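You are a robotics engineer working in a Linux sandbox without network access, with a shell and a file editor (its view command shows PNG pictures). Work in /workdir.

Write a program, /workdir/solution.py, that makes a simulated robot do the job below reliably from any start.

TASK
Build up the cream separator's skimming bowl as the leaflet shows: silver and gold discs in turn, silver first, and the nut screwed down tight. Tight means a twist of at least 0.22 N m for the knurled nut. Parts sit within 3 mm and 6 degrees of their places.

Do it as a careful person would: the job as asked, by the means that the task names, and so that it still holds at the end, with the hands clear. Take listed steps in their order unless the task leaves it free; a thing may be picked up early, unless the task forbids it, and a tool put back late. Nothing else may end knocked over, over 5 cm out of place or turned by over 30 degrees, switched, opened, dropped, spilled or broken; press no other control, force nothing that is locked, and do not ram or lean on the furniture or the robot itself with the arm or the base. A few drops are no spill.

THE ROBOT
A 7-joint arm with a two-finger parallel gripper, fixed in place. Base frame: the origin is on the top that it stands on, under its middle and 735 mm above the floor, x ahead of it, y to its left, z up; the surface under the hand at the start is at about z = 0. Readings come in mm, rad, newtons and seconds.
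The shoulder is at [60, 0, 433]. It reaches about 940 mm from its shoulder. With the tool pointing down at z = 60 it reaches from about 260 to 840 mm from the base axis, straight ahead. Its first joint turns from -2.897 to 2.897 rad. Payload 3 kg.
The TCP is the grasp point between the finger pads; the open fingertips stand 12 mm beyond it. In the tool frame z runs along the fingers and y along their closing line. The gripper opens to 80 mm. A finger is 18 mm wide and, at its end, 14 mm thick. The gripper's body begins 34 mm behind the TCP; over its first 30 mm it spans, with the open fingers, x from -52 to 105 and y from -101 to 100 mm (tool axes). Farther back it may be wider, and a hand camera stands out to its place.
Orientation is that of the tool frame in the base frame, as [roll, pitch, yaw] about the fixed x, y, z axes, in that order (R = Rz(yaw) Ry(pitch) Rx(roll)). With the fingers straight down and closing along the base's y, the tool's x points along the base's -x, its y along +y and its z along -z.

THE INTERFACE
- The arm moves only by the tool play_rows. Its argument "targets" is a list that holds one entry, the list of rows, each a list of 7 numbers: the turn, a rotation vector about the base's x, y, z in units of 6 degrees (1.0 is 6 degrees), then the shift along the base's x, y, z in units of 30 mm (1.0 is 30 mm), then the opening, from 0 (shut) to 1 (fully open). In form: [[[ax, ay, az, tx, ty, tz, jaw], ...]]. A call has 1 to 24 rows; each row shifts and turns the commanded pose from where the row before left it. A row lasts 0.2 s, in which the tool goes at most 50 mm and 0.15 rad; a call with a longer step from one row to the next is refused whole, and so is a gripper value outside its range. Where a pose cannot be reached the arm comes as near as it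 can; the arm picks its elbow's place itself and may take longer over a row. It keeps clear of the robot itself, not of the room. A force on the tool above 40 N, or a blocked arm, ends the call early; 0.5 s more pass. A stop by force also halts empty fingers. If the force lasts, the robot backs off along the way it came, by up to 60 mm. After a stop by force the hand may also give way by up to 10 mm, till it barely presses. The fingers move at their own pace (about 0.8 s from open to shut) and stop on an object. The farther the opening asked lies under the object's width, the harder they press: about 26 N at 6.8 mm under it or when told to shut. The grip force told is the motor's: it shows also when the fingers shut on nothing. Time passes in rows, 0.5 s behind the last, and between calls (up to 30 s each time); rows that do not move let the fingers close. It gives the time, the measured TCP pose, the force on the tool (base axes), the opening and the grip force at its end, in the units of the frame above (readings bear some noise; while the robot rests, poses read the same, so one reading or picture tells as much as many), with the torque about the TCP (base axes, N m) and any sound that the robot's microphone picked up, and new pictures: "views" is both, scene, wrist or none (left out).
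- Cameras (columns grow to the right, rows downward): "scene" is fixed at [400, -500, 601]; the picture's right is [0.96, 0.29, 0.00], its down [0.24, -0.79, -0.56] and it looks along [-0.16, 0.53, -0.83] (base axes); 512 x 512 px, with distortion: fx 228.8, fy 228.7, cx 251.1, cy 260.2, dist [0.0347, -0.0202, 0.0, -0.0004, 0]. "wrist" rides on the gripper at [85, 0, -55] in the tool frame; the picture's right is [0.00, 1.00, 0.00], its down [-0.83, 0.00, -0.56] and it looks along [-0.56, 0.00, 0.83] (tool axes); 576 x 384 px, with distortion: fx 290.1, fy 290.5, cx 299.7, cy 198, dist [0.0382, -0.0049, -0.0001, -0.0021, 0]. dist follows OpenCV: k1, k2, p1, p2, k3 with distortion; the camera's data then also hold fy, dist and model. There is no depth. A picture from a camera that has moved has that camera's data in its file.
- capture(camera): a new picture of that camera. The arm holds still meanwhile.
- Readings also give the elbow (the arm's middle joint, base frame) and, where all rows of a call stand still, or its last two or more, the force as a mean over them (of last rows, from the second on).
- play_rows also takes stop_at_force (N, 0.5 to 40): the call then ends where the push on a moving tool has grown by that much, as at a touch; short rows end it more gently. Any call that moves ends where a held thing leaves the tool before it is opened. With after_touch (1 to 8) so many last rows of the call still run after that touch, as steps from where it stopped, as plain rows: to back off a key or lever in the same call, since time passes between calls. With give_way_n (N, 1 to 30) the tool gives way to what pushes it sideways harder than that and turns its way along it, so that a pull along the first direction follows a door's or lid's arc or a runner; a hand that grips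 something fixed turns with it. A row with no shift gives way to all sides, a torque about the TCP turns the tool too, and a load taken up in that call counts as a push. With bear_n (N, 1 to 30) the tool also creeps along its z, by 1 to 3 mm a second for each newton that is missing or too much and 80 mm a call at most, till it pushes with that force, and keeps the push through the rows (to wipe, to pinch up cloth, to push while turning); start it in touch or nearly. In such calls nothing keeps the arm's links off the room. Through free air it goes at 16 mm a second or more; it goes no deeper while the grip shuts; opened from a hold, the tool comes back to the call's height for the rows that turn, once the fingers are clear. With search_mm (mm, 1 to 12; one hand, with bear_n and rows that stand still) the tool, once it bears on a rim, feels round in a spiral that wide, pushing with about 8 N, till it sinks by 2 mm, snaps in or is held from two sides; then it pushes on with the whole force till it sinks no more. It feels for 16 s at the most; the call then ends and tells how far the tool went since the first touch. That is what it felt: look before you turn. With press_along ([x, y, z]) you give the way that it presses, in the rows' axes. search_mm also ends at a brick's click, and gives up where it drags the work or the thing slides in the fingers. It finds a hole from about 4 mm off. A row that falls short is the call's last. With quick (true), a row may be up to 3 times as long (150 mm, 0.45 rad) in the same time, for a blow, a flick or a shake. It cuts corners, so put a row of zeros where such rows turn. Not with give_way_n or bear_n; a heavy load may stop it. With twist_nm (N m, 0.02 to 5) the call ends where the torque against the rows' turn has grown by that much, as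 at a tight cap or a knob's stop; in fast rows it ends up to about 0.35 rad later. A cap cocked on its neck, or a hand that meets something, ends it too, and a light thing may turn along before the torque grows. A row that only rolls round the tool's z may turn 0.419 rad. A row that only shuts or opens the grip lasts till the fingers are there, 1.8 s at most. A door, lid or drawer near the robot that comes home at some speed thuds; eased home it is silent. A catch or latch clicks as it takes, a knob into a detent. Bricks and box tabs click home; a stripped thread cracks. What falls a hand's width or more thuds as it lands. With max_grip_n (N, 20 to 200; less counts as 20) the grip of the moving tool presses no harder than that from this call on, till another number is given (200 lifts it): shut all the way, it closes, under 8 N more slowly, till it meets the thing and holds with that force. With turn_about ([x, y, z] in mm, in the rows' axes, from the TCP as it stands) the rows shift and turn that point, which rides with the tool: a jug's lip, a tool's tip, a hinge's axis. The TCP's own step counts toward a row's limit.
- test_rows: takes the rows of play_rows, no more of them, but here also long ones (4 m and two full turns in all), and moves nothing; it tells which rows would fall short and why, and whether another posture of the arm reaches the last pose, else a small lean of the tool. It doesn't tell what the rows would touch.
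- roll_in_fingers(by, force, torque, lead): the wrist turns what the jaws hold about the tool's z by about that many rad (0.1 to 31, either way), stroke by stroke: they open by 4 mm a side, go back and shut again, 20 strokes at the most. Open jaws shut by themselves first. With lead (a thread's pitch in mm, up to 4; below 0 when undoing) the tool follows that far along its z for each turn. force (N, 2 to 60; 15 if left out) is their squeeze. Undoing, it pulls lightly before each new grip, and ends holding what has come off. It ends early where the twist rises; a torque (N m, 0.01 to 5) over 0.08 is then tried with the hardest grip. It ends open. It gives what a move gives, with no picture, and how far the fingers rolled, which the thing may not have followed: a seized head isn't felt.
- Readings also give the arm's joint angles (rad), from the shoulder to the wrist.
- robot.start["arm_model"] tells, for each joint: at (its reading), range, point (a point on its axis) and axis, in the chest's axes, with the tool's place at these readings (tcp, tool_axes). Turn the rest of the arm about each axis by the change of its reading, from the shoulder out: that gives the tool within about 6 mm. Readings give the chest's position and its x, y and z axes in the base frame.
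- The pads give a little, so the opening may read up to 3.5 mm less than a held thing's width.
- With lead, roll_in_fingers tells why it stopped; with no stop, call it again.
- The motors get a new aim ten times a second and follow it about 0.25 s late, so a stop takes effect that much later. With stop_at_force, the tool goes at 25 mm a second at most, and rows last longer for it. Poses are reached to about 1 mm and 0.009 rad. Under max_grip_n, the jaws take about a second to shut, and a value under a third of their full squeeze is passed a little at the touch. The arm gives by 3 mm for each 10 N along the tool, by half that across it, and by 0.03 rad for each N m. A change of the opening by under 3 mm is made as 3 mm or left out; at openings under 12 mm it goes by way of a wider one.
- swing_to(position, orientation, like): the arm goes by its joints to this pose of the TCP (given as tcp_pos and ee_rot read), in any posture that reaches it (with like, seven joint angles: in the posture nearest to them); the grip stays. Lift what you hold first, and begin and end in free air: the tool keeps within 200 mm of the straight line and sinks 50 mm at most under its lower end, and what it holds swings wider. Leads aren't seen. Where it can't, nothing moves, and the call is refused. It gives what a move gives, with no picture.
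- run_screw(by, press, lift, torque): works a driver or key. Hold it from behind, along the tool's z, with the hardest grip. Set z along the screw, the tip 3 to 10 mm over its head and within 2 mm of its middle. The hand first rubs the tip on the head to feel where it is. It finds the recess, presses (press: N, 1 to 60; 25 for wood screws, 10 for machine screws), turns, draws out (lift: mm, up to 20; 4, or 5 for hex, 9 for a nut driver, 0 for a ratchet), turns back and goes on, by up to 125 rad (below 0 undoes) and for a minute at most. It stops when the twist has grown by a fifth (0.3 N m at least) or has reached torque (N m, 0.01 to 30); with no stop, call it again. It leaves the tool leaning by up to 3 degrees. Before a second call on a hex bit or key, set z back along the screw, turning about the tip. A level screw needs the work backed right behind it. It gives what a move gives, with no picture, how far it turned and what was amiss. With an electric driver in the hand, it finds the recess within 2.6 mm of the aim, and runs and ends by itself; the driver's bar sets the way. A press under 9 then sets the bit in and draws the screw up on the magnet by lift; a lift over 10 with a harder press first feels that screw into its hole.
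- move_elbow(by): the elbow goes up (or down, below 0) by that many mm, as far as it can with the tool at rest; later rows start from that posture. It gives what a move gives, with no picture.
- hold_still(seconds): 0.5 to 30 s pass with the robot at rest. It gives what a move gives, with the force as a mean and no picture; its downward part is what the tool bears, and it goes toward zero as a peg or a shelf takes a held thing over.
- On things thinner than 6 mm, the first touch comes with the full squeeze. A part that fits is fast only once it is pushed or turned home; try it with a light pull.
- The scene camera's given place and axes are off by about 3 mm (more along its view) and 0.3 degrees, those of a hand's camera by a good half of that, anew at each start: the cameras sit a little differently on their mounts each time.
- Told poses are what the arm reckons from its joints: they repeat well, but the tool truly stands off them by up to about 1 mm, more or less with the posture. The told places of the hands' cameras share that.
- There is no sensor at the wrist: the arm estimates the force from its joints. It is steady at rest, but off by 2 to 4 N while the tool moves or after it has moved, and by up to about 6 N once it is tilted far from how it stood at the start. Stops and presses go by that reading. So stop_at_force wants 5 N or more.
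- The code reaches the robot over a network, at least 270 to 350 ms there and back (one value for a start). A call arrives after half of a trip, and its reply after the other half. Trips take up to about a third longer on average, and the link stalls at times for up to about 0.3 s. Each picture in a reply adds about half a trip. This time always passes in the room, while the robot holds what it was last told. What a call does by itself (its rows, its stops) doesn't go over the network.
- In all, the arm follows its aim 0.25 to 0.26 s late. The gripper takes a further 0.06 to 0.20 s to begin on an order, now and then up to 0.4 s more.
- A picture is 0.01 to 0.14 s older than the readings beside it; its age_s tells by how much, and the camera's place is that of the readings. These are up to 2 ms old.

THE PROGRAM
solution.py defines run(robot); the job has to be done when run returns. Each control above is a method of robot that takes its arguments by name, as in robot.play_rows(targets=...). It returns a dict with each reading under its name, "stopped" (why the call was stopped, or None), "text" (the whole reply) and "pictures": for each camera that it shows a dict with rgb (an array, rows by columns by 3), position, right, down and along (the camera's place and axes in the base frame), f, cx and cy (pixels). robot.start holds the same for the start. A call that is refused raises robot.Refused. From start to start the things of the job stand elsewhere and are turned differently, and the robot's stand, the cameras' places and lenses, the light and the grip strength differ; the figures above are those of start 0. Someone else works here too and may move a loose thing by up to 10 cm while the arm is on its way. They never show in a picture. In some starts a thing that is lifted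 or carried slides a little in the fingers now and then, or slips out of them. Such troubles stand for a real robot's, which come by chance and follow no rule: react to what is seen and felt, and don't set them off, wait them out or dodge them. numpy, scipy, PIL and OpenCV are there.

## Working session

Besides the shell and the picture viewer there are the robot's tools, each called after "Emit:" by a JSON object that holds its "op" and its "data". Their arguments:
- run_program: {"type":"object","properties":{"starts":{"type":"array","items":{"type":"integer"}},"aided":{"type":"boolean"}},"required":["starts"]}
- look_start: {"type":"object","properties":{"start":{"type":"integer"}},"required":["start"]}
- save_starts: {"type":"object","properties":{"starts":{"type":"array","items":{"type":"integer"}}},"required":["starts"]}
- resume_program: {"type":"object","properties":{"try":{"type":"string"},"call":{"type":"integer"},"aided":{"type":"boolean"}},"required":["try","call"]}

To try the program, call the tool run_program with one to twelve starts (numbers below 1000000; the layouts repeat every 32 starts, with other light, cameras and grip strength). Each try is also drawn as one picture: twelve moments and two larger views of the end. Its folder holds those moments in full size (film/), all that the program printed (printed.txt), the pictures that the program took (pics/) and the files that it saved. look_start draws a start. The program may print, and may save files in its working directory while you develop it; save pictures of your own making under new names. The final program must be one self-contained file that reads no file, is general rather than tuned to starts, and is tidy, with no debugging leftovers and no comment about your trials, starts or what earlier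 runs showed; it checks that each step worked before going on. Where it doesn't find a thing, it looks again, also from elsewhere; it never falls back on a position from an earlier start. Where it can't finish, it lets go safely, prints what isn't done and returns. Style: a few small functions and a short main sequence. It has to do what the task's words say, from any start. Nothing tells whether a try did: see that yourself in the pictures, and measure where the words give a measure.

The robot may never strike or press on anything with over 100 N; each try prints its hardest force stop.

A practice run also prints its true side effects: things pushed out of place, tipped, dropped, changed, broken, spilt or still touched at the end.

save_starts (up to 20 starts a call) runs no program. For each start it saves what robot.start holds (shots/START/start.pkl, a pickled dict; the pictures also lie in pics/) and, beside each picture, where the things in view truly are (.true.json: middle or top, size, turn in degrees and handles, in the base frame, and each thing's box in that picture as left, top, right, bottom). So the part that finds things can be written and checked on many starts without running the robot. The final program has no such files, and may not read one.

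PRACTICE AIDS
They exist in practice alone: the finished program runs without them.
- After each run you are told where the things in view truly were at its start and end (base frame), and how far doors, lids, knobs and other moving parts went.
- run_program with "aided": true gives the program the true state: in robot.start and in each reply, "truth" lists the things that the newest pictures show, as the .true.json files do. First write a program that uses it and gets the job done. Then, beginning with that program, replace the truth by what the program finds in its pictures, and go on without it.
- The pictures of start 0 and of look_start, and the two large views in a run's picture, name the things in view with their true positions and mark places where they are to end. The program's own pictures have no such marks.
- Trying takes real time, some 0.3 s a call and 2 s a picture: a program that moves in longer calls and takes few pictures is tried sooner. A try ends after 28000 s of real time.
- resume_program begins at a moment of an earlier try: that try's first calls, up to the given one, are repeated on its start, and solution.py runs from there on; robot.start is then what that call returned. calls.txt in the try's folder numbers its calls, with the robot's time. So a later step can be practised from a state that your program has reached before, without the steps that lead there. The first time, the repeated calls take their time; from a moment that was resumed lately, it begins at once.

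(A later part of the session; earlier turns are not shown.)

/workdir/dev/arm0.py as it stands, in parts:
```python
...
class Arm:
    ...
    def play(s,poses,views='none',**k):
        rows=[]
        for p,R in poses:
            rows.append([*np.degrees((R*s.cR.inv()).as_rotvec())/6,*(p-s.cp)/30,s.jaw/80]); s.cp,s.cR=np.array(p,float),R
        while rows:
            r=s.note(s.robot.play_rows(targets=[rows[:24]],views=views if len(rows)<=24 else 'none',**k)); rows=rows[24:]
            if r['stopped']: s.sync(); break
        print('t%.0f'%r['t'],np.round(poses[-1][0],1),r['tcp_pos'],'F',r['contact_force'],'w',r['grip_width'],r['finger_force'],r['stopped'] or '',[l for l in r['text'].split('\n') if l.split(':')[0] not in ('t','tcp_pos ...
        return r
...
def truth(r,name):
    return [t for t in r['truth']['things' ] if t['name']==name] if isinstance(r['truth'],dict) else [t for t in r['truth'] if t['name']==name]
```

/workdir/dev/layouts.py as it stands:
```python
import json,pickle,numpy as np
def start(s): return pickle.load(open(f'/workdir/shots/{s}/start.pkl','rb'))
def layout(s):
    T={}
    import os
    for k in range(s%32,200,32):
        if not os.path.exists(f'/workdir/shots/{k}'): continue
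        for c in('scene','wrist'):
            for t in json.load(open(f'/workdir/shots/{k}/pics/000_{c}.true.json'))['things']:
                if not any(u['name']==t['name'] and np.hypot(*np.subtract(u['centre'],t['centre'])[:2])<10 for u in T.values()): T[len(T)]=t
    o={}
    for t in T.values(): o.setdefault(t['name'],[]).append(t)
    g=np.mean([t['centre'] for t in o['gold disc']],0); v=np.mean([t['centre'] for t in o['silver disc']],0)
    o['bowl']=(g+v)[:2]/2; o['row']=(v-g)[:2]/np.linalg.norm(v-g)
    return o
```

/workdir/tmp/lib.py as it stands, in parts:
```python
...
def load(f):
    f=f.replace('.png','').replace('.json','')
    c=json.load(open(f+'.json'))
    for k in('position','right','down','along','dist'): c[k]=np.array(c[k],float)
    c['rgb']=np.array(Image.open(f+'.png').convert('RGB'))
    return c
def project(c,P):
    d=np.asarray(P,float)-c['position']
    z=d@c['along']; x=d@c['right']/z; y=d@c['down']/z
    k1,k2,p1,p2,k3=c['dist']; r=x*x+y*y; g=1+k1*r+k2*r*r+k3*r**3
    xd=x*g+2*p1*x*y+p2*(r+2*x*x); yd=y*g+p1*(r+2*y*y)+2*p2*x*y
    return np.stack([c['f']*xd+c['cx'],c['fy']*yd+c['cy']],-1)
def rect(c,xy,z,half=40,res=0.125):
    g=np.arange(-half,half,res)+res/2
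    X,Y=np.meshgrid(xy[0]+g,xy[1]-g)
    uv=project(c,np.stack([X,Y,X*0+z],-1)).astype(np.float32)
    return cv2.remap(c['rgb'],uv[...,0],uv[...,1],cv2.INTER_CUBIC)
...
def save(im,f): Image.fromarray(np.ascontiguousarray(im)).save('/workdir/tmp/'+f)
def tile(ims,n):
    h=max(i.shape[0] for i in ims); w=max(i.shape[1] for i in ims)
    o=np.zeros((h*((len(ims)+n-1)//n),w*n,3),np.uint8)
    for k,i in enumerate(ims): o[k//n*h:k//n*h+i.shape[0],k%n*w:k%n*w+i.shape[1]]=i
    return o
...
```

View /workdir/tmp/a.png

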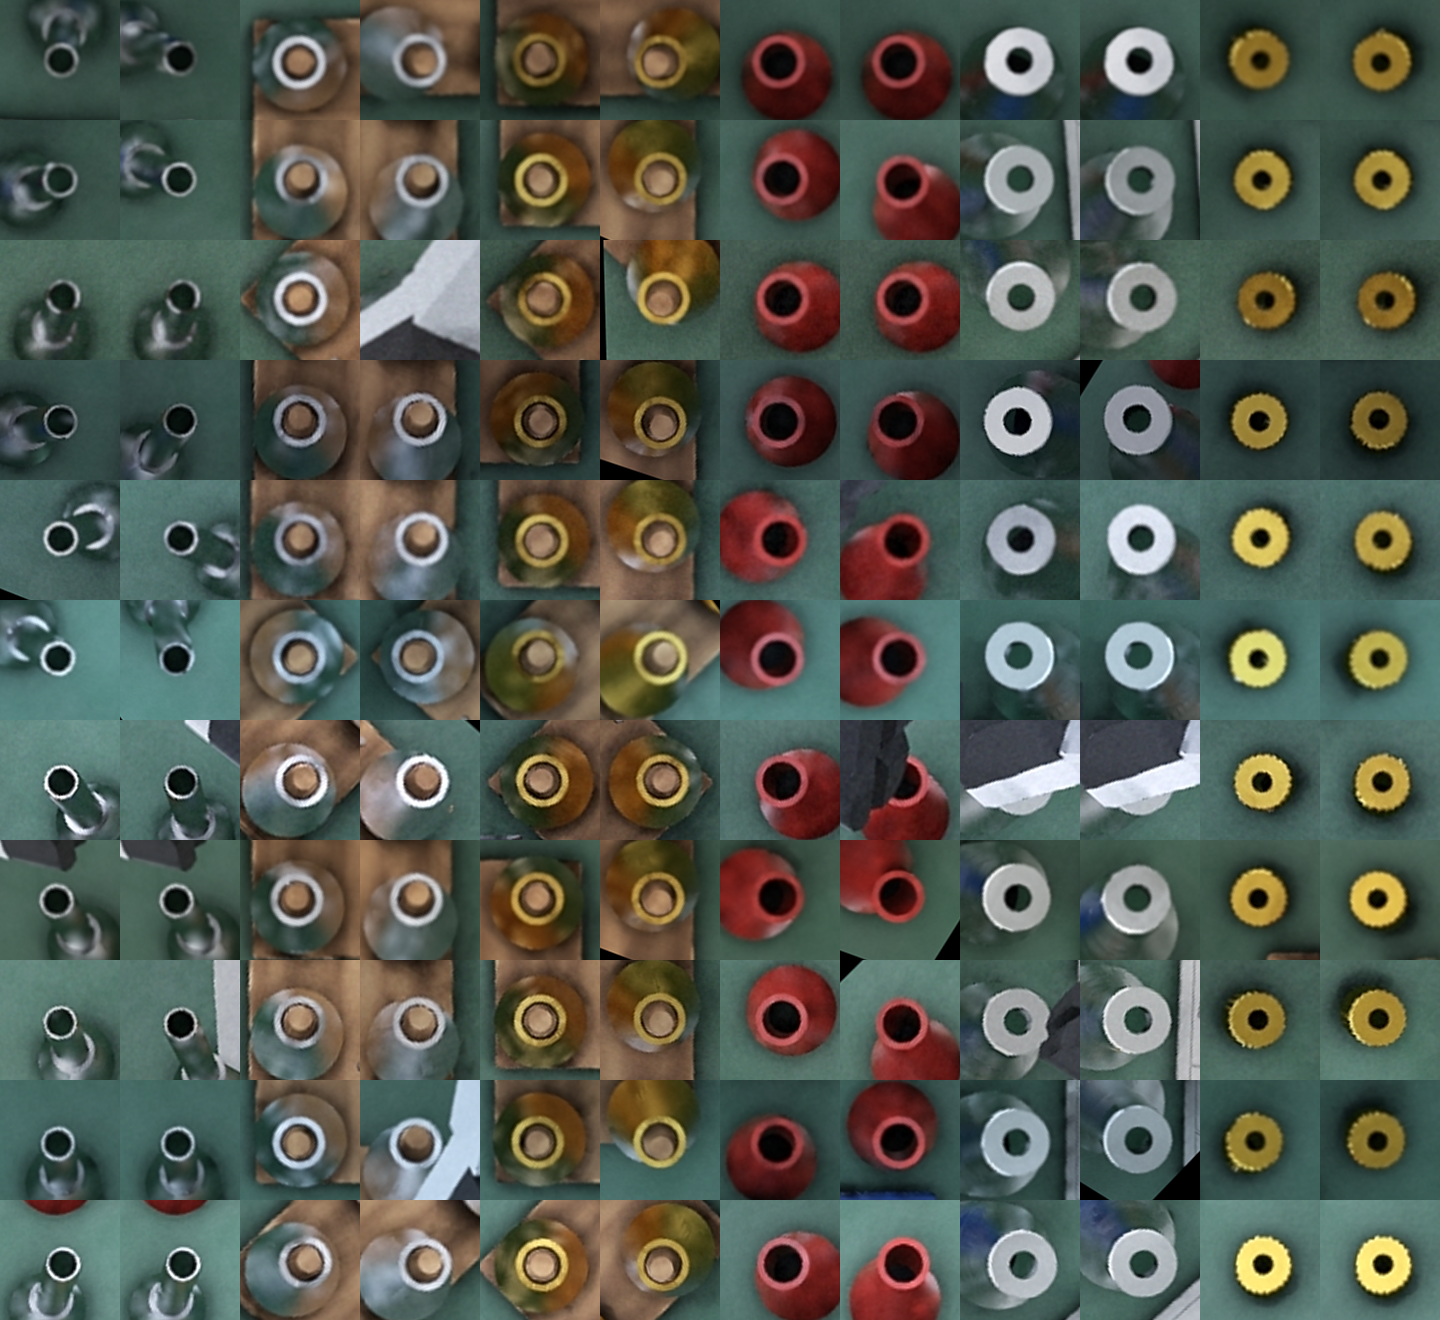

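```bash
mkdir -p /workdir/src; cd /workdir; cat > src/a_head.py <<'EOF'
"""Builds up the cream separator's skimming bowl and screws the nut down. Lengths are in mm."""
from dataclasses import dataclass

import cv2
import numpy as np
from scipy.ndimage import gaussian_filter1d, maximum_filter
from scipy.spatial.transform import Rotation as Rot

UP = np.array([0.0, 0.0, 1.0])


@dataclass(frozen=True)
class Kind:
    """A sort of round part, known to the cameras by the flat ring on its top."""
    name: str
    colour: str
    ring: tuple
    top: float


DISTRIBUTOR = Kind("distributor", "white", (8.2, 10.0), 64)
SILVER = Kind("silver disc", "white", (11.2, 15.3), 46)
GOLD = Kind("gold disc", "yellow", (11.2, 15.3), 46)
TOP_DISC = Kind("top disc", "red", (11.3, 15.3), 32.5)
HOOD = Kind("hood", "white", (8.3, 20.0), 76)
NUT = Kind("nut", "yellow", (6.1, 16.7), 17)
GASKET = Kind("gasket", "gasket", (33.5, 37), 32)
EOF
cat > src/b_vision.py <<'EOF'


# ---------------------------------------------------------------- seeing

def direction(degrees):
    angle = np.radians(degrees)
    return np.stack([np.cos(angle), np.sin(angle), np.zeros_like(angle)], -1)


def plane_grid(centre, half, step):
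    """Points of a level square round `centre`."""
    offsets = np.arange(-half, half + step / 2, step)
    x, y = np.meshgrid(offsets, offsets)
    return np.stack([x, y, 0 * x], -1) + centre


class View:
    """A picture that tells which colour it shows at points of the room."""

    def __init__(self, picture, shift=(0.0, 0.0, 0.0)):
        self.picture, self.rgb = picture, picture["rgb"].astype(np.float32)
        self.axes = np.array([picture[key] for key in ("right", "down", "along")], float)
        self.position = np.array(picture["position"]) + np.array(shift) @ self.axes

    def colours(self, points):
        """Colours at a table of points, NaN where they are out of the picture."""
        camera = self.picture
        x, y, depth = np.moveaxis((points - self.position) @ self.axes.T, -1, 0)
        x, y = x / np.maximum(depth, 1), y / np.maximum(depth, 1)
        k1, k2, p1, p2, k3 = camera["dist"]
        r2 = x * x + y * y
        gain = 1 + r2 * (k1 + r2 * (k2 + r2 * k3))
        u = camera["f"] * (x * gain + 2 * p1 * x * y + p2 * (r2 + 2 * x * x)) + camera["cx"]
        v = camera["fy"] * (y * gain + 2 * p2 * x * y + p1 * (r2 + 2 * y * y)) + camera["cy"]
        u[(depth < 10) | (r2 > 3)] = -9
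        return cv2.remap(self.rgb, u.astype(np.float32), v.astype(np.float32), cv2.INTER_LINEAR,
                         borderValue=(np.nan,) * 3)

    def pixel_size(self, point):
        return np.linalg.norm(point - self.position) / self.picture["f"]


def shade(rgb, colour):
    """How strongly a colour shows, as a grey value."""
    r, g, b = np.moveaxis(rgb, -1, 0)
    if colour == "white":
        return np.minimum(r, b)
    if colour == "yellow":
        return (r + g) / 2 - 0.6 * b
    if colour == "red":
        return r
    return r - 2 * g


def colour_name(rgb):
    r, g, b = rgb + 5
    if g < 0.68 * r and b > 0.75 * g:
        return "red"
    return "yellow" if b < 0.68 * g else "white" if r > 0.68 * g else "other"


def fit_ring(view, kind, guess, rounds=3):
    """Fits the edges of a level ring: its centre, and the share of its outline that is seen."""
    centre, spokes = np.array(guess, float), direction(np.arange(0, 360, 7.5))
    pixel, slide = view.pixel_size(centre), np.arange(-3, 3.01, 0.1)
    design = np.c_[np.tile(spokes[:, :2], (2, 1)), np.repeat(np.eye(2), len(spokes), 0)]
    for reach in (2.5, 1.5, 1.2)[:rounds]:
        radii = np.add.outer(kind.ring, slide)
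        grey = shade(view.colours((centre + spokes[:, None] * radii[:, None, :, None]).reshape(-1, len(slide), 3)), kind.colour)
        slope = np.nan_to_num(gaussian_filter1d(grey, 4 * pixel, axis=1, order=1, mode="nearest")) * 10 * pixel
        slope[len(spokes):] *= -1
        slope[:, np.abs(slide) > reach] = -99
        edge, sharp = slide[slope.argmax(1)], slope.max(1) > 3
        weight = sharp * 1.0
        for _ in range(8):
            fit = np.linalg.solve(design.T * weight @ design + 0.5 * np.eye(4), design.T * weight @ edge)
            miss = (edge - design @ fit) / (0.15 + 0.3 * pixel)
            weight = sharp / (1 + miss ** 2) ** 2
        centre[:2] += fit[:2]
    seen = (sharp & (np.abs(miss) < 1) & (np.abs(edge) < reach - 0.1)).reshape(2, -1).mean(1)
    rgb = np.median(np.nan_to_num(view.colours(centre + spokes[None] * np.mean(kind.ring))[0]), 0)
    return centre, seen, fit[2:], rgb, np.median(slope.max(1).reshape(2,-1),1)


def ring_candidates(view, kind, centre, half, count, step=1.25):
    grid = plane_grid([*centre[:2], kind.top], half, step)
    grey = np.nan_to_num(shade(view.colours(grid), kind.colour))
    size = int((kind.ring[1] + 4) / step)
    radius = np.linalg.norm(plane_grid(0, size * step, step), axis=-1)
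    ring = np.clip(np.minimum(radius - kind.ring[0], kind.ring[1] - radius) / step + 0.5, 0, 1)
    score = np.ones_like(grey) * 1e9
    for band in (np.abs(radius - kind.ring[0] + 2) < 1.5, np.abs(radius - kind.ring[1] - 2) < 1.5):
        score = np.minimum(score, cv2.filter2D(grey, -1, ring / ring.sum() - band / band.sum()))
    peaks = (score == maximum_filter(score, 9)) & (score > 5)
    order = np.argsort(-score[peaks])[:count]
    return grid[peaks][order], score[peaks][order]
EOF
cat > dev/t_ring.py <<'EOF'
import sys,glob,json,time; sys.path.insert(0,'tmp')
from lib import load,project
exec(open('src/a_head.py').read()+open('src/b_vision.py').read())
N={'milk distributor':DISTRIBUTOR,'silver disc':SILVER,'gold disc':GOLD,'top disc':TOP_DISC,'bowl hood':HOOD,'knurled nut':NUT,'bowl bottom':GASKET}
rows=[]
for s in (0,1,5,10,12,15,19,22,25,27,31):
    T=json.load(open(f'runs/011_start{s}/truth.json'))
    P=[load(f) for f in sorted(glob.glob(f'runs/011_start{s}/pics/*wrist.png'))][4:]
    for ip,p in enumerate(P):
        v=View(p); t0=time.time()
        for nm,k in N.items():
            C,S=ring_candidates(v,k,v.position,450,25)
            tr=np.array([t['centre'][:2] for t in T if t['name']==nm]).reshape(-1,2)
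            hit=set()
            for rank,(c,sc) in enumerate(zip(C,S)):
                c,seen,dr,rgb,sl=fit_ring(v,k,c)
                d=np.linalg.norm(tr-c[:2],axis=1) if len(tr) else np.array([999])
                if d.min()<5: hit.add(d.argmin())
                rows.append((s,ip,nm,rank,float(sc),float(d.min()),*seen,*dr,*rgb,*sl,colour_name(rgb),*c[:2]))
            for j,t in enumerate(tr):
                uv=project(p,[*t,k.top])
                if j not in hit and 25<uv[0]<550 and 25<uv[1]<265: print('miss',s,ip,nm,uv.round())
    print(s,time.time()-t0)
import pickle; pickle.dump(rows,open('tmp/rows.pkl','wb'))
EOF
python dev/t_ring.py; cat > dev/t_ring2.py <<'EOF'
import pickle,numpy as np
rows=pickle.load(open('tmp/rows.pkl','rb'))
np.set_printoptions(precision=2,suppress=True,linewidth=200)
for nm in dict.fromkeys(r[2] for r in rows):
    R=[r for r in rows if r[2]==nm]; t=np.array([r[3:15] for r in R if r[5]<5],float)
    print(nm,len(t),'cols',{c:sum(r[15]==c for r in R if r[5]<5) for c in('red','yellow','white','other')})
    print('   rank sc d seen seen dr dr r g b sl sl');
    for q in(3,10,50,97): print('  ',q,np.percentile(t,q,axis=0))
    F=sorted([r for r in R if r[5]>=5],key=lambda r:-(r[6]+r[7]))[:4]
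    for r in F: print('   F',r[0],r[1],np.array(r[3:15]),r[15],np.round(r[16:]))
EOF
python dev/t_ring2.py
```

```text
miss 0 1 bowl bottom [300. 194.]
miss 0 3 bowl bottom [299. 116.]
miss 0 6 bowl bottom [298. 217.]
0 1.6575467586517334
miss 1 1 bowl bottom [299. 193.]
miss 1 3 bowl bottom [298. 117.]
miss 1 4 bowl bottom [300. 215.]
miss 1 6 bowl bottom [299. 218.]
1 1.400761604309082
5 1.709538221359253
10 1.6507432460784912
miss 12 3 gold disc [151.  29.]
miss 12 5 silver disc [186.  71.]
12 1.6709845066070557
15 1.104107141494751
miss 19 5 bowl hood [352. 143.]
19 1.1722257137298584
miss 22 1 bowl bottom [298. 194.]
miss 22 3 bowl bottom [299. 117.]
22 1.2191274166107178
miss 25 1 bowl bottom [299. 193.]
miss 25 3 bowl bottom [299. 115.]
miss 25 4 bowl bottom [301. 217.]
miss 25 6 bowl bottom [299. 217.]
25 1.2401442527770996
miss 27 0 bowl bottom [512.  58.]
miss 27 3 bowl bottom [301. 118.]
miss 27 5 bowl bottom [301. 216.]
27 1.1084599494934082
31 1.1146855354309082
milk distributor 40 cols {'red': 0, 'yellow': 0, 'white': 40, 'other': 0}
   rank sc d seen seen dr dr r g b sl sl
   3 [ 0.   18.55  0.42  0.52  0.51 -0.63 -0.11 79.22 88.33 86.34 24.03  8.38]
   10 [  0.    24.94   0.79   0.84   0.7   -0.5   -0.05 100.35 107.82 106.54  49.63  24.31]
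   50 [  0.    54.35   1.94   1.     0.98  -0.12   0.21 157.36 167.43 167.91  83.18  51.19]
   97 [  7.83  98.52   3.53   1.     1.     0.26   0.62 215.27 225.1  229.26 133.6   99.6 ]
   F 5 5 [ 20.    17.95 153.67   0.5    0.56  -0.96  -0.58 132.7  144.03 160.28  33.21  16.66] white [431.  -3.]
   F 19 6 [ 15.    18.78 172.48   0.46   0.48   0.4    0.03 180.06 146.78  62.18  35.62  12.95] yellow [262. 418.]
   F 25 2 [ 21.    19.3  446.65   0.42   0.46  -0.88  -0.15 176.36 181.74 189.69  39.65   3.7 ] white [620. 569.]
   F 10 6 [  1.    25.56 142.9    0.75   0.08  -0.98  -1.15  87.82  92.68 101.18  56.23  24.71] white [245. 475.]
silver disc 137 cols {'red': 0, 'yellow': 0, 'white': 137, 'other': 0}
   rank sc d seen seen dr dr r g b sl sl
   3 [ 0.   17.95  0.4   0.27  0.29 -0.11  0.06  0.    0.    0.    0.    0.  ]
   10 [  0.    23.5    0.66   0.45   0.42  -0.02   0.17 120.53 121.83 127.96  20.91   4.72]
   50 [  1.    57.94   1.69   0.88   0.83   0.22   0.39 179.37 184.21 190.53  68.37  48.8 ]
   97 [  8.92 104.34   4.01   1.     1.     0.47   0.77 237.37 239.68 249.25 128.79  85.01]
   F 0 0 [  0.    48.93 410.58   1.     1.     0.13   0.56 202.81 176.7   98.16  40.7   44.11] yellow [ 174. -185.]
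   F 0 0 [  1.    38.44 410.51   1.     1.     0.26   0.49 183.24 156.85  85.15  33.32  34.09] yellow [ 174. -275.]
   F 0 1 [  1.    34.24 320.16   1.     1.    -0.46  -0.17 154.26  71.57  73.09  32.07  23.86] red [279. -89.]
   F 1 0 [  2.    23.51 410.64   1.     1.     0.42   0.31 170.02 147.29  78.3   27.36  26.99] yellow [326. 274.]
gold disc 132 cols {'red': 0, 'yellow': 103, 'white': 29, 'other': 0}
   rank sc d seen seen dr dr r g b sl sl
   3 [ 0.   11.19  0.48  0.27  0.29  0.03  0.1   0.    0.    0.    0.    0.  ]
   10 [  0.    17.32   0.61   0.44   0.4    0.09   0.19 113.65  93.94  50.98   6.52   2.83]
   50 [  1.    39.14   1.72   0.91   0.9    0.32   0.36 184.65 159.34  88.4   33.57  29.29]
   97 [  4.    64.56   4.03   1.     1.     0.54   0.85 239.22 222.15 161.63  62.2   48.81]
   F 0 1 [  2.    26.92 141.74   1.     1.    -0.56  -0.08 154.13  71.62  73.05  25.14  16.12] red [279. -89.]
   F 0 2 [  0.    28.31 409.57   1.     1.     0.1    0.45 194.21 197.81 204.55  21.34  21.7 ] white [ 585. -186.]
   F 0 2 [  1.    19.61 409.64   1.     1.     0.26   0.51 189.7  192.86 198.45  18.38  20.09] white [ 585. -276.]
   F 5 1 [  3.    23.22 176.36   1.     1.    -0.45  -0.21 179.48  85.11  85.71  30.48  14.79] red [291.  63.]
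top disc 55 cols {'red': 54, 'yellow': 0, 'white': 1, 'other': 0}
   rank sc d seen seen dr dr r g b sl sl
   3 [  0.    24.91   0.21   0.57   0.56  -0.3    0.06 116.92  51.52  55.89  42.83  14.8 ]
   10 [  0.    33.9    0.77   0.74   0.66  -0.24   0.21 134.6   57.68  58.42  54.96  25.02]
   50 [  1.    54.5    1.68   1.     0.96   0.07   0.36 170.21  74.18  76.31  68.69  38.55]
   97 [  5.14  78.34   3.22   1.     1.     0.33   0.54 207.82 112.01 116.08 106.21  60.83]
   F 25 1 [  2.    44.   306.55   0.98   0.98   0.72   0.69 183.98 182.25 184.93  72.72  45.28] white [377. 693.]
   F 19 0 [  2.    79.05 305.54   1.     0.94   0.73   0.8  194.52 166.71  97.02  97.86  89.13] yellow [222. 181.]
   F 25 2 [  1.    51.23 379.65   1.     0.92   0.64   0.62 192.65 194.25 196.16  89.36  59.67] white [379. 782.]
   F 19 0 [  0.    82.3  240.48   1.     0.9    0.68   0.83 196.86 171.23  99.43  95.78  84.58] yellow [156. 247.]
bowl hood 44 cols {'red': 0, 'yellow': 0, 'white': 44, 'other': 0}
   rank sc d seen seen dr dr r g b sl sl
   3 [ 0.   25.21  0.36  0.21  0.08 -0.32 -0.3  26.48 30.88 34.37  9.31  0.37]
   10 [  0.    41.9    0.64   0.54   0.12  -0.25  -0.18 129.02 137.12 146.85  50.84  22.61]
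   50 [  0.    85.07   1.6    0.97   0.51   0.01   0.39 161.91 164.51 165.89  75.93  56.74]
   97 [  6.55 141.1    3.3    1.     0.94   0.21   1.03 213.99 217.31 220.97 108.91  88.01]
   F 5 3 [ 13.    20.27 232.16   1.     0.1   -0.63  -0.57  88.3  110.12 100.99  99.55   1.75] white [453. 140.]
   F 15 3 [ 11.    18.61 344.     1.     0.02   0.73  -0.14  85.27 116.44 114.06  58.99   1.18] white [521. 160.]
   F 5 0 [ 23.    14.55 274.59   0.52   0.44  -0.31  -0.34 128.23 125.43 123.19  15.45  18.17] white [ 494. -260.]
   F 31 5 [ 11.    17.86 285.26   0.88   0.08  -0.74  -0.9   87.07 117.46 103.43  99.19   1.61] white [431. 135.]
knurled nut 47 cols {'red': 0, 'yellow': 45, 'white': 2, 'other': 0}
   rank sc d seen seen dr dr r g b sl sl
   3 [ 0.   25.16  0.34  0.17  0.25 -0.93 -0.55 56.21 49.78 18.77  1.37  7.38]
   10 [  0.    39.05   0.56   0.51   0.42  -0.6   -0.35 103.8   80.59  27.06  23.49  23.75]
   50 [  0.    72.45   1.35   1.     0.58  -0.2   -0.07 156.2  129.99  52.6   44.36  37.34]
   97 [  0.   107.42   3.76   1.     0.94   0.37   0.51 228.02 212.6  120.21  78.56  61.4 ]
   F 19 0 [  1.    25.29 358.41   0.96   0.48   0.44   0.25 125.09  98.68  52.3   31.4   20.56] yellow [397.  89.]
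   F 10 1 [  1.    23.26 191.35   0.81   0.44   0.25   0.18 122.56  98.52  54.04  28.81  16.87] yellow [436. 444.]
   F 22 1 [ 16.     9.78 329.09   0.25   1.     0.23  -0.43  89.18  23.11  20.16   1.73  25.8 ] red [449. 152.]
   F 27 2 [  9.     8.19 273.     0.25   1.    -0.34  -0.39  82.15  30.01  32.09   1.25  17.71] red [354. 234.]
bowl bottom 59 cols {'red': 52, 'yellow': 0, 'white': 7, 'other': 0}
   rank sc d seen seen dr dr r g b sl sl
   3 [ 0.    9.48  0.45  0.    0.21 -1.21 -0.93  0.    0.    0.    0.    0.  ]
   10 [ 0.   11.27  0.64  0.    0.29 -1.19 -0.86 61.71 23.45 22.89  8.7  39.27]
   50 [ 0.   23.69  1.7   0.    0.79 -1.19 -0.58 91.65 44.73 43.88 20.7  78.64]
   97 [  3.26  48.93   3.9    0.26   0.94  -0.75   0.5  133.5   79.69  86.27  59.84 107.83]
   F 0 4 [ 16.     8.34 123.26   0.31   0.4   -0.47  -0.23  28.25  36.75  37.02   2.81   6.05] white [ 384. -107.]
   F 10 2 [ 20.     7.84 136.91   0.48   0.17  -0.38   0.95  23.95  36.09  34.88   7.69   6.15] white [ 96. 451.]
   F 25 2 [  6.    11.91 172.01   0.29   0.35   0.35   0.17  72.13  92.47  86.02   3.38   4.38] white [500. 504.]
   F 27 1 [  1.    15.21 356.32   0.4    0.25  -0.16   0.31 109.62 119.95 125.86  17.99  26.56] white [ 583. -121.]
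```

```bash
cd /workdir; python -c "
import sys,glob,json; sys.path.insert(0,'tmp')
from lib import *
ims=[]; tips=[]
for s in (0,10,15,25):
    T=json.load(open(f'runs/011_start{s}/truth.json')); B=[t for t in T if t['name']=='bowl bottom'][0]['centre']
    P=[load(f) for f in sorted(glob.glob(f'runs/011_start{s}/pics/*wrist.png'))][7:]
    for p in P[:2]: ims.append(grid(rect(p,B,32,half=48,res=0.25),48,0.25,10))
    for p in P[:2]: tips.append(grid(rect(p,B,124,half=16,res=0.25/3),16,0.25/3,5))
save(tile(ims+tips,4),'a.png')
"
```

```text
(no output)
```

View /workdir/tmp/a.png

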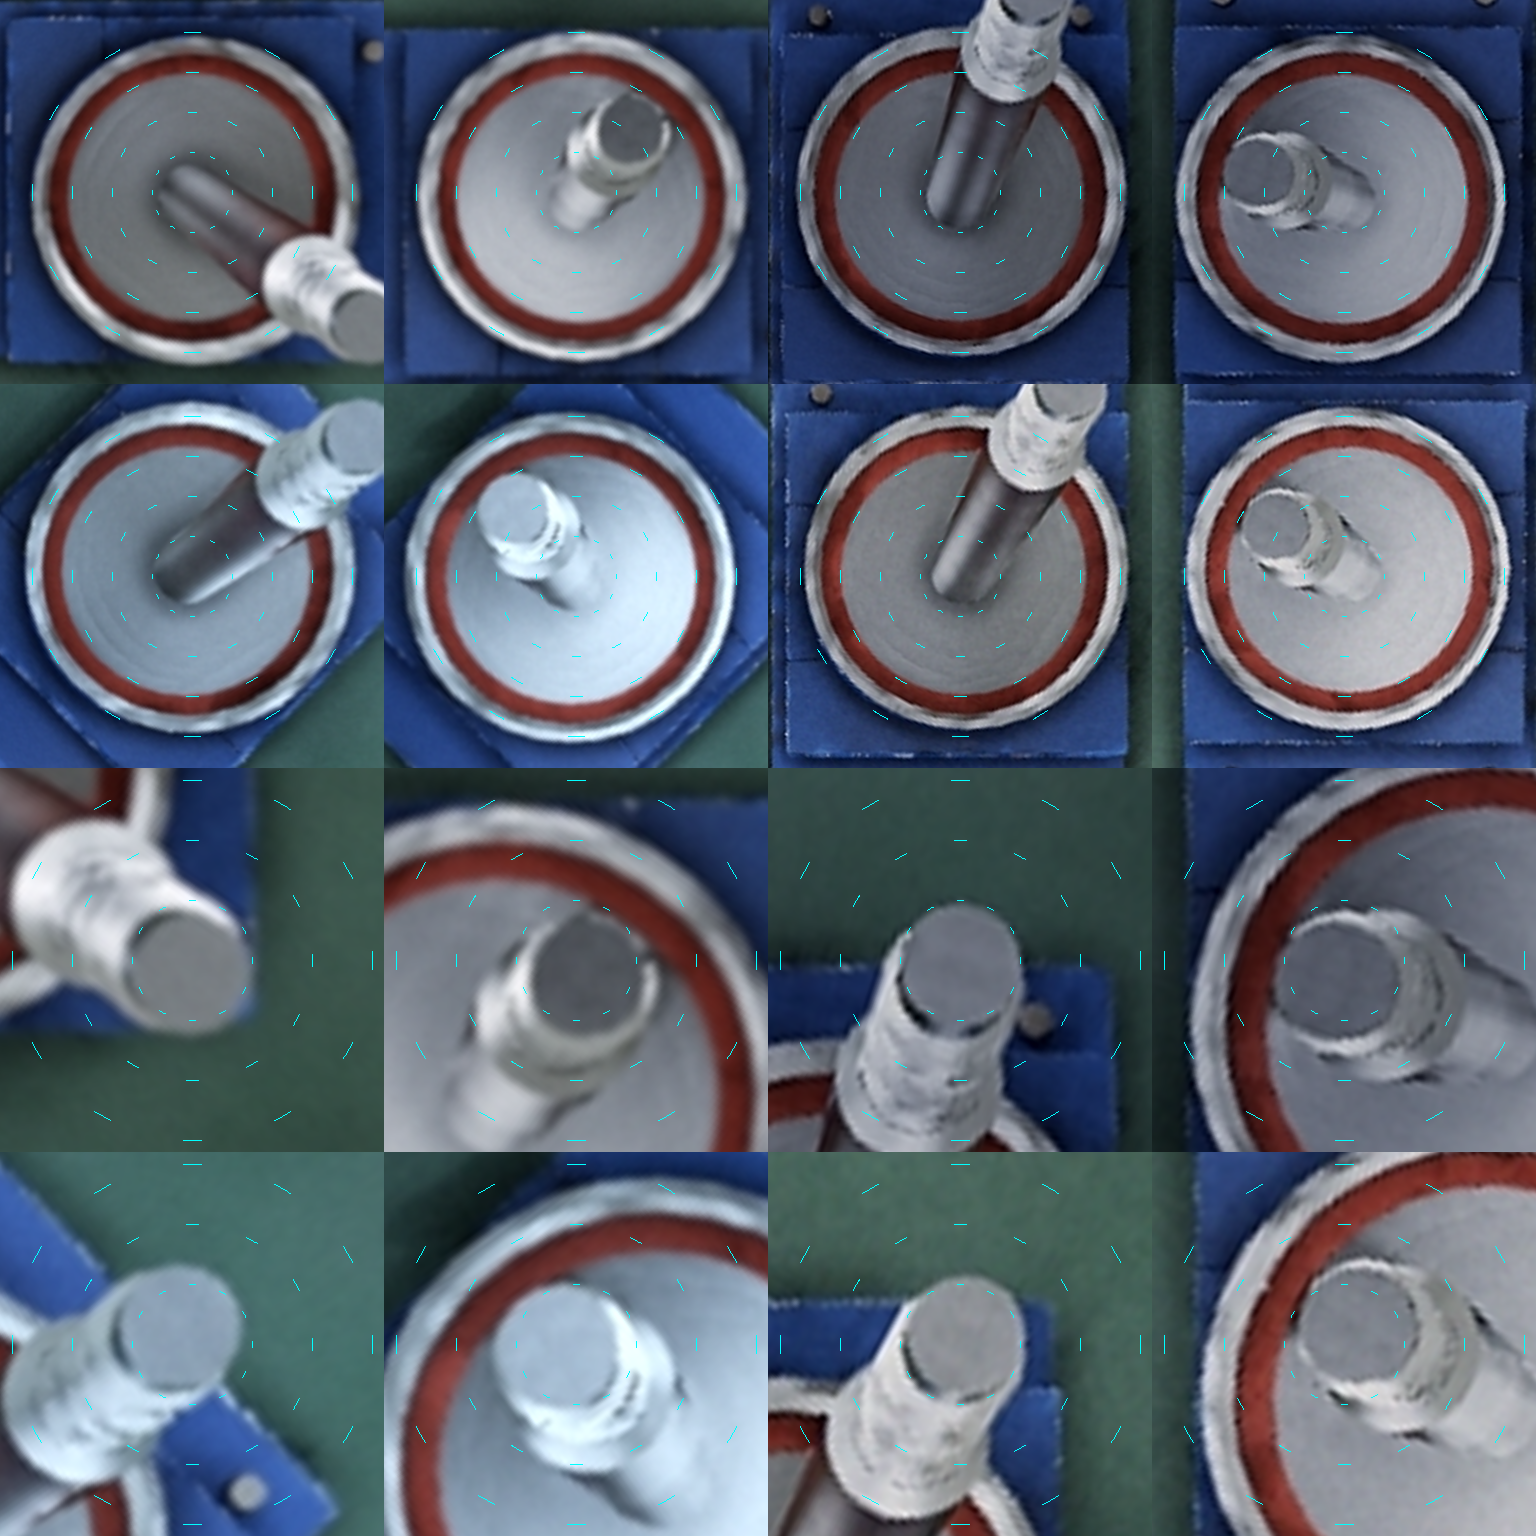

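```bash
cd /workdir; sed -i 's/(33.5, 37), 32/(31.2, 36), 32/; s/return r - 2 \* g/return 2 * (r - g)/' src/a_head.py src/b_vision.py; cat > dev/t_cal.py <<'EOF'
import sys,glob,json,time; sys.path.insert(0,'tmp')
from lib import load,project
exec(open('src/a_head.py').read()+open('src/b_vision.py').read())
np.set_printoptions(precision=2,suppress=True,linewidth=200)
from scipy.optimize import least_squares
for Z in (30,32):
  E=[]
  for s in (0,1,5,10,12,15,19,22,25,27,31):
    T=json.load(open(f'runs/011_start{s}/truth.json')); B=np.array([t for t in T if t['name']=='bowl bottom'][0]['centre']); B[2]=Z
    P=[load(f) for f in sorted(glob.glob(f'runs/011_start{s}/pics/*wrist.png'))][7:]
    A=[];b=[];D=[];S=[]
    for p in P:
        v=View(p); c,seen,dr,rgb,sl=fit_ring(v,GASKET,B); c,seen,dr,rgb,sl=fit_ring(v,GASKET,c)
        d=c-v.position; M=np.c_[np.eye(2),-d[:2]/d[2]]@v.axes.T
        A.append(np.c_[np.eye(2),-M]); b.append(c[:2]-B[:2]); D.append(dr); S.append(seen)
    A=np.vstack(A+[np.c_[np.zeros((3,2)),0.15*np.eye(3)]]); b=np.r_[np.concatenate(b),0,0,0]
    x=np.linalg.lstsq(A,b,rcond=None)[0]; E.append(x)
    print(Z,s,len(P),x,'res',(A@x-b)[:-3],'dr',np.mean(D,0),np.min(S,0))
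  print(np.mean(E,0),np.std(E,0))
EOF
python dev/t_cal.py
```

```text
30 0 4 [ 0.88 -0.77  0.83  0.15 -1.82] res [ 0.11  0.22  0.04 -0.1   0.06 -0.04 -0.21 -0.07] dr [ 0.05 -0.05] [0.83 0.71]
30 1 4 [-0.33  0.89  1.   -0.73 -2.97] res [ 0.1  -0.2  -0.15 -0.07 -0.11  0.11  0.16  0.16] dr [-0.09 -0.06] [0.83 0.77]
30 5 4 [ 0.21 -0.91 -1.47 -1.3  -1.49] res [-0.09  0.16  0.22  0.04  0.02 -0.17 -0.15 -0.03] dr [0.19 0.13] [0.85 0.75]
30 10 4 [ 0.61 -1.12 -0.79 -0.73  0.76] res [-0.1   0.    0.13  0.03 -0.1  -0.04  0.07  0.01] dr [0.17 0.57] [0.88 0.73]
30 12 4 [-0.31 -0.51  0.7  -1.43 -1.28] res [-0.03  0.01 -0.03  0.03  0.09  0.03 -0.03 -0.07] dr [0.1  0.12] [0.81 0.75]
30 15 4 [-0.2   0.33 -1.53 -0.09 -0.86] res [-0.04 -0.01  0.   -0.06 -0.07  0.12  0.1  -0.05] dr [0.23 0.41] [0.88 0.83]
30 19 4 [ 0.94  0.25  1.14  0.13 -2.29] res [-0.14 -0.02  0.02  0.08  0.04  0.03  0.08 -0.09] dr [-0.1   0.22] [0.85 0.81]
30 22 4 [-0.8   0.2  -0.85 -0.55 -2.02] res [-0.06 -0.06 -0.02  0.03 -0.01  0.06  0.09 -0.03] dr [-0.05  0.1 ] [0.88 0.83]
30 25 4 [-0.15  1.39  0.96  0.59 -5.14] res [-0.18  0.06 -0.11  0.02  0.19  0.25  0.1  -0.33] dr [-0.33 -0.08] [0.88 0.79]
30 27 3 [-0.7  -1.16  0.4  -0.05 -1.78] res [-0.11 -0.04  0.03  0.07  0.08 -0.03] dr [-0.14  0.08] [0.88 0.85]
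30 31 4 [ 1.09 -0.3   2.   -1.45 -1.32] res [ 0.   -0.04 -0.06  0.08  0.1  -0.05 -0.04  0.02] dr [0.15 0.44] [0.88 0.77]
[ 0.11 -0.16  0.22 -0.5  -1.84] [0.64 0.8  1.12 0.67 1.38]
32 0 4 [ 0.87 -0.77  0.81  0.5  -0.78] res [ 0.14  0.2   0.01 -0.13  0.05 -0.01 -0.19 -0.06] dr [-0.24 -0.37] [0.85 0.77]
32 1 4 [-0.33  0.89  0.98 -0.35 -2.05] res [ 0.11 -0.17 -0.12 -0.09 -0.13  0.09  0.14  0.16] dr [-0.37 -0.39] [0.83 0.79]
32 5 4 [ 0.21 -0.91 -1.45 -0.92 -0.6 ] res [-0.06  0.16  0.22  0.01 -0.02 -0.17 -0.14 -0.01] dr [-0.09 -0.18] [0.83 0.75]
32 10 4 [ 0.61 -1.13 -0.79 -0.38  1.73] res [-0.09  0.04  0.16  0.02 -0.1  -0.07  0.04  0.02] dr [-0.12  0.24] [0.88 0.75]
32 12 4 [-0.31 -0.52  0.69 -1.06 -0.32] res [-0.03  0.04  0.    0.03  0.08 -0.   -0.05 -0.06] dr [-0.18 -0.2 ] [0.83 0.69]
32 15 4 [-0.19  0.33 -1.51  0.28  0.09] res [-0.02  0.01  0.03 -0.08 -0.1   0.1   0.09 -0.03] dr [-0.05  0.08] [0.88 0.83]
32 19 4 [ 0.95  0.24  1.13  0.48 -1.38] res [-0.12  0.01  0.04  0.06  0.02  0.    0.06 -0.07] dr [-0.38 -0.09] [0.88 0.88]
32 22 4 [-0.8   0.2  -0.84 -0.18 -1.08] res [-0.05 -0.04  0.01  0.02 -0.03  0.03  0.07 -0.01] dr [-0.33 -0.23] [0.88 0.85]
32 25 4 [-0.15  1.37  0.94  0.94 -4.14] res [-0.16  0.09 -0.08  0.    0.16  0.22  0.08 -0.31] dr [-0.61 -0.39] [0.85 0.79]
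32 27 3 [-0.72 -1.18  0.4   0.3  -0.92] res [-0.06 -0.01  0.02  0.04  0.04 -0.03] dr [-0.41 -0.24] [0.88 0.85]
32 31 4 [ 1.09 -0.3   1.98 -1.07 -0.41] res [ 0.03 -0.03 -0.05  0.05  0.07 -0.06 -0.05  0.04] dr [-0.13  0.11] [0.88 0.83]
[ 0.11 -0.16  0.21 -0.13 -0.9 ] [0.64 0.8  1.11 0.66 1.37]
```

```bash
cd /workdir; cat > dev/t_col.py <<'EOF'
import sys,glob,json,time; sys.path.insert(0,'tmp'); sys.path.insert(0,'dev')
from lib import load,project,save,tile
from layouts import *
exec(open('src/a_head.py').read()+open('src/b_vision.py').read())
np.set_printoptions(precision=2,suppress=True,linewidth=200)
ims=[]
for s in range(40):
    L=layout(s); B=np.r_[L['bowl'],0]; row=np.r_[L['row'],0]; n=np.array([row[1],-row[0],0])
    v=View(start(s)['pictures']['scene'])
    a,b=np.meshgrid(np.arange(-760,560,5.),np.arange(450,-350,-5.))
    rgb=np.nan_to_num(v.colours(B+a[...,None]*row+b[...,None]*n+UP*15))
    im=rgb.astype(np.uint8).copy(); cv2.putText(im,str(s),(3,15),0,0.5,(255,0,0),1); ims.append(im)
    o=[]
    for nm in L:
        if 'tin' in nm or 'leaflet' in nm:
            t=L[nm][0]; d=np.array(t['centre'])-B; o.append((nm[-7:],round(d@row),round(d@n),round((t['yaw']-np.degrees(np.arctan2(row[1],row[0]))+90)%180-90),t['size']))
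    if s<32: print(s,o,[ (round((np.mean([t['centre'] for t in L[k]],0)-B)@row),round((L[k][0]['yaw']-np.degrees(np.arctan2(row[1],row[0]))+45)%90-45)) for k in('gold disc','silver disc')])
save(tile(ims,6),'a.png')
EOF
python dev/t_col.py
```

```text
0 [('leaflet', -2, 291, -3, [420.0, 193.0, 265.0])] [(-250, 0), (250, 0)]
1 [('leaflet', 119, 283, 5, [420.0, 193.0, 265.0])] [(-250, 0), (250, 0)]
2 [('leaflet', -12, 295, -7, [420.0, 193.0, 265.0])] [(-250, 0), (250, 0)]
3 [('leaflet', -68, 311, -1, [420.0, 193.0, 265.0])] [(-250, 0), (250, 0)]
4 [('leaflet', 1, 304, -6, [420.0, 193.0, 265.0])] [(-250, 0), (250, 0)]
5 [('leaflet', 11, 313, -2, [420.0, 193.0, 265.0])] [(-250, 0), (250, 0)]
6 [] [(-250, 0), (250, 0)]
7 [('leaflet', 28, 323, 2, [420.0, 193.0, 265.0])] [(-250, 0), (250, 0)]
8 [('leaflet', -107, 222, 2, [420.0, 193.0, 265.0])] [(-250, 0), (250, 0)]
9 [('leaflet', 77, 213, -7, [420.0, 193.0, 265.0])] [(-250, 0), (250, 0)]
10 [('leaflet', 109, 292, -11, [420.0, 193.0, 265.0])] [(-250, 0), (250, 0)]
11 [] [(-250, 0), (250, 0)]
12 [] [(-250, 0), (250, 0)]
13 [('leaflet', -39, 321, -1, [420.0, 193.0, 265.0])] [(-250, 0), (250, 0)]
14 [('leaflet', -98, 234, 1, [420.0, 193.0, 265.0])] [(-250, 0), (250, 0)]
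15 [('leaflet', -129, 269, -11, [420.0, 193.0, 265.0])] [(-250, 0), (250, 0)]
16 [('leaflet', -25, 292, -2, [420.0, 193.0, 265.0])] [(-250, 0), (250, 0)]
17 [] [(-250, 0), (250, 0)]
18 [('leaflet', -49, 300, 3, [420.0, 193.0, 265.0])] [(-250, 0), (250, 0)]
19 [('leaflet', -88, 310, -6, [420.0, 193.0, 265.0])] [(-250, 0), (250, 0)]
20 [('leaflet', -32, 317, -2, [420.0, 193.0, 265.0])] [(-250, 0), (250, 0)]
21 [] [(-250, 0), (250, 0)]
22 [] [(-250, 0), (250, 0)]
23 [] [(-250, 0), (250, 0)]
24 [] [(-250, 0), (250, 0)]
25 [] [(-250, 0), (250, 0)]
26 [] [(-250, 0), (250, 0)]
27 [('leaflet', -80, 302, -1, [420.0, 193.0, 265.0])] [(-250, 0), (250, 0)]
28 [('leaflet', -36, 318, 0, [420.0, 193.0, 265.0])] [(-250, 0), (250, 0)]
29 [] [(-250, 0), (250, 0)]
30 [('leaflet', -93, 325, -1, [420.0, 193.0, 265.0])] [(-250, 0), (250, 0)]
31 [('leaflet', 36, 301, -3, [420.0, 193.0, 265.0])] [(-250, 0), (250, 0)]
```

View /workdir/tmp/a.png

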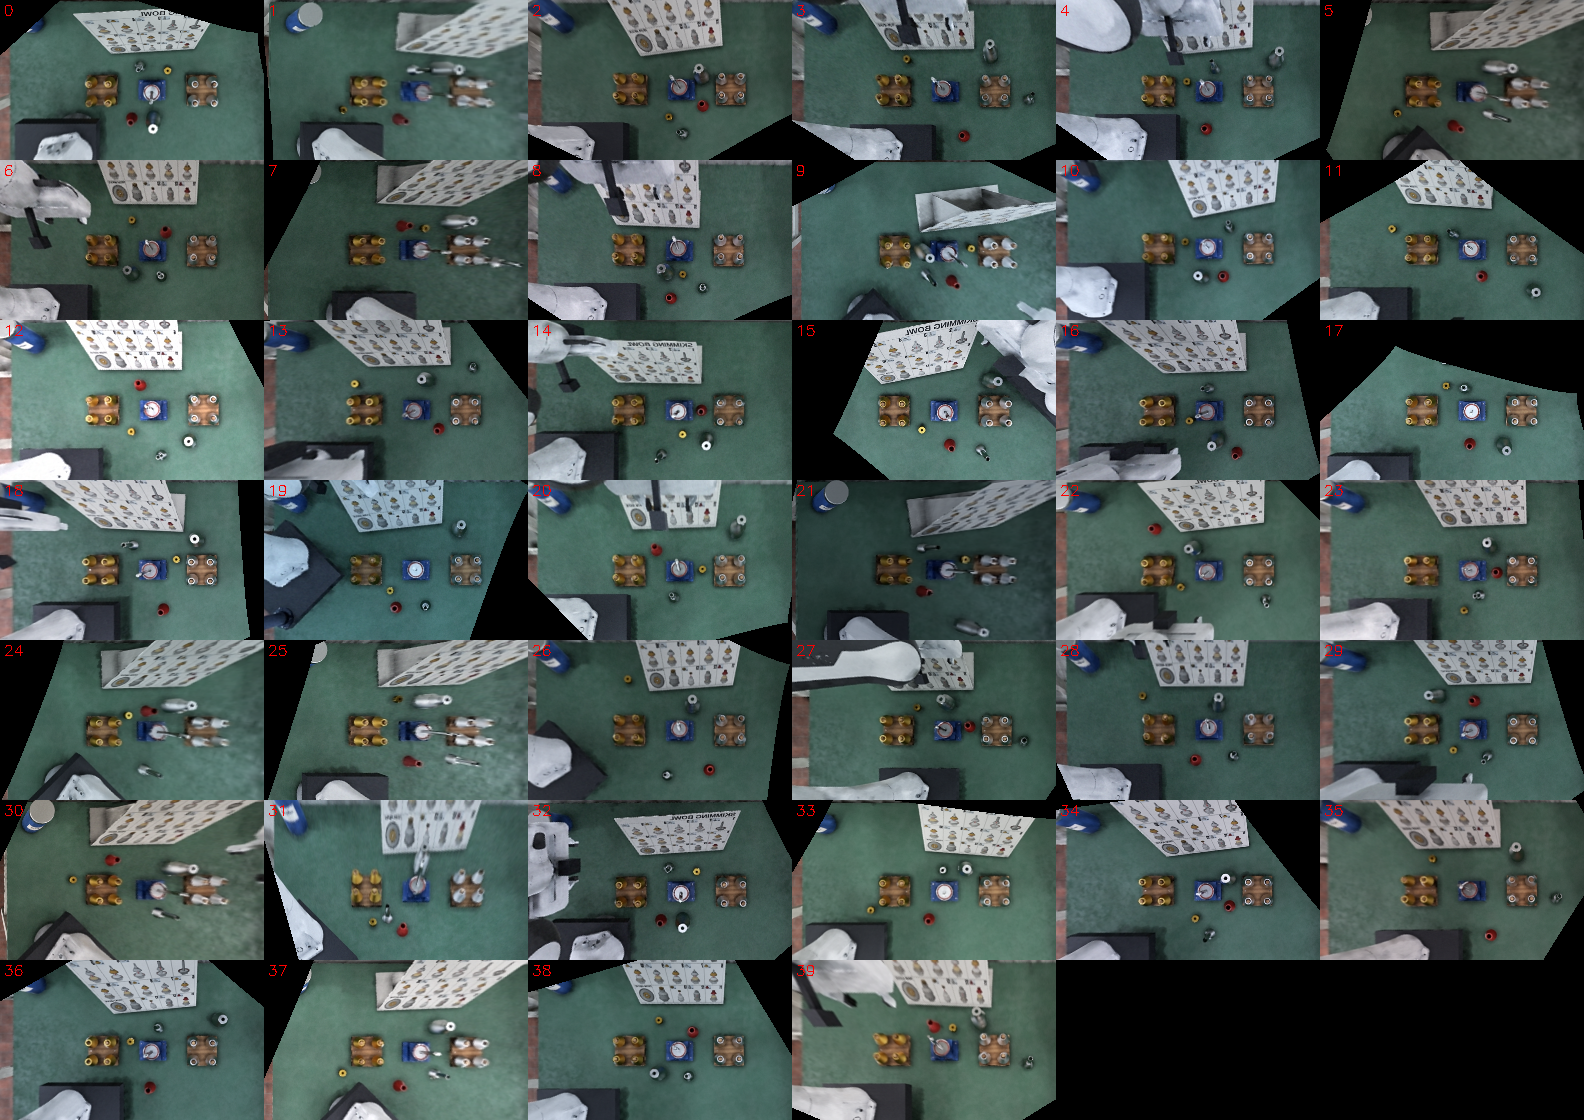

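```bash
cd /workdir; python -c "
import sys,glob,json; sys.path.insert(0,'tmp')
from lib import *
fs=sorted(glob.glob('runs/007_start8/pics/*wrist.png'))[1:]
print(len(fs))
sel=list(range(0,15))+list(range(len(fs)-14,len(fs)))
ims=[]
for i in sel:
    im=load(fs[i])['rgb'][100:384,150:450].copy(); cv2.putText(im,fs[i][-13:-10],(3,15),0,0.5,(255,255,0),1); ims.append(im)
save(tile(ims,5),'a.png')
"
```

```text
59
```

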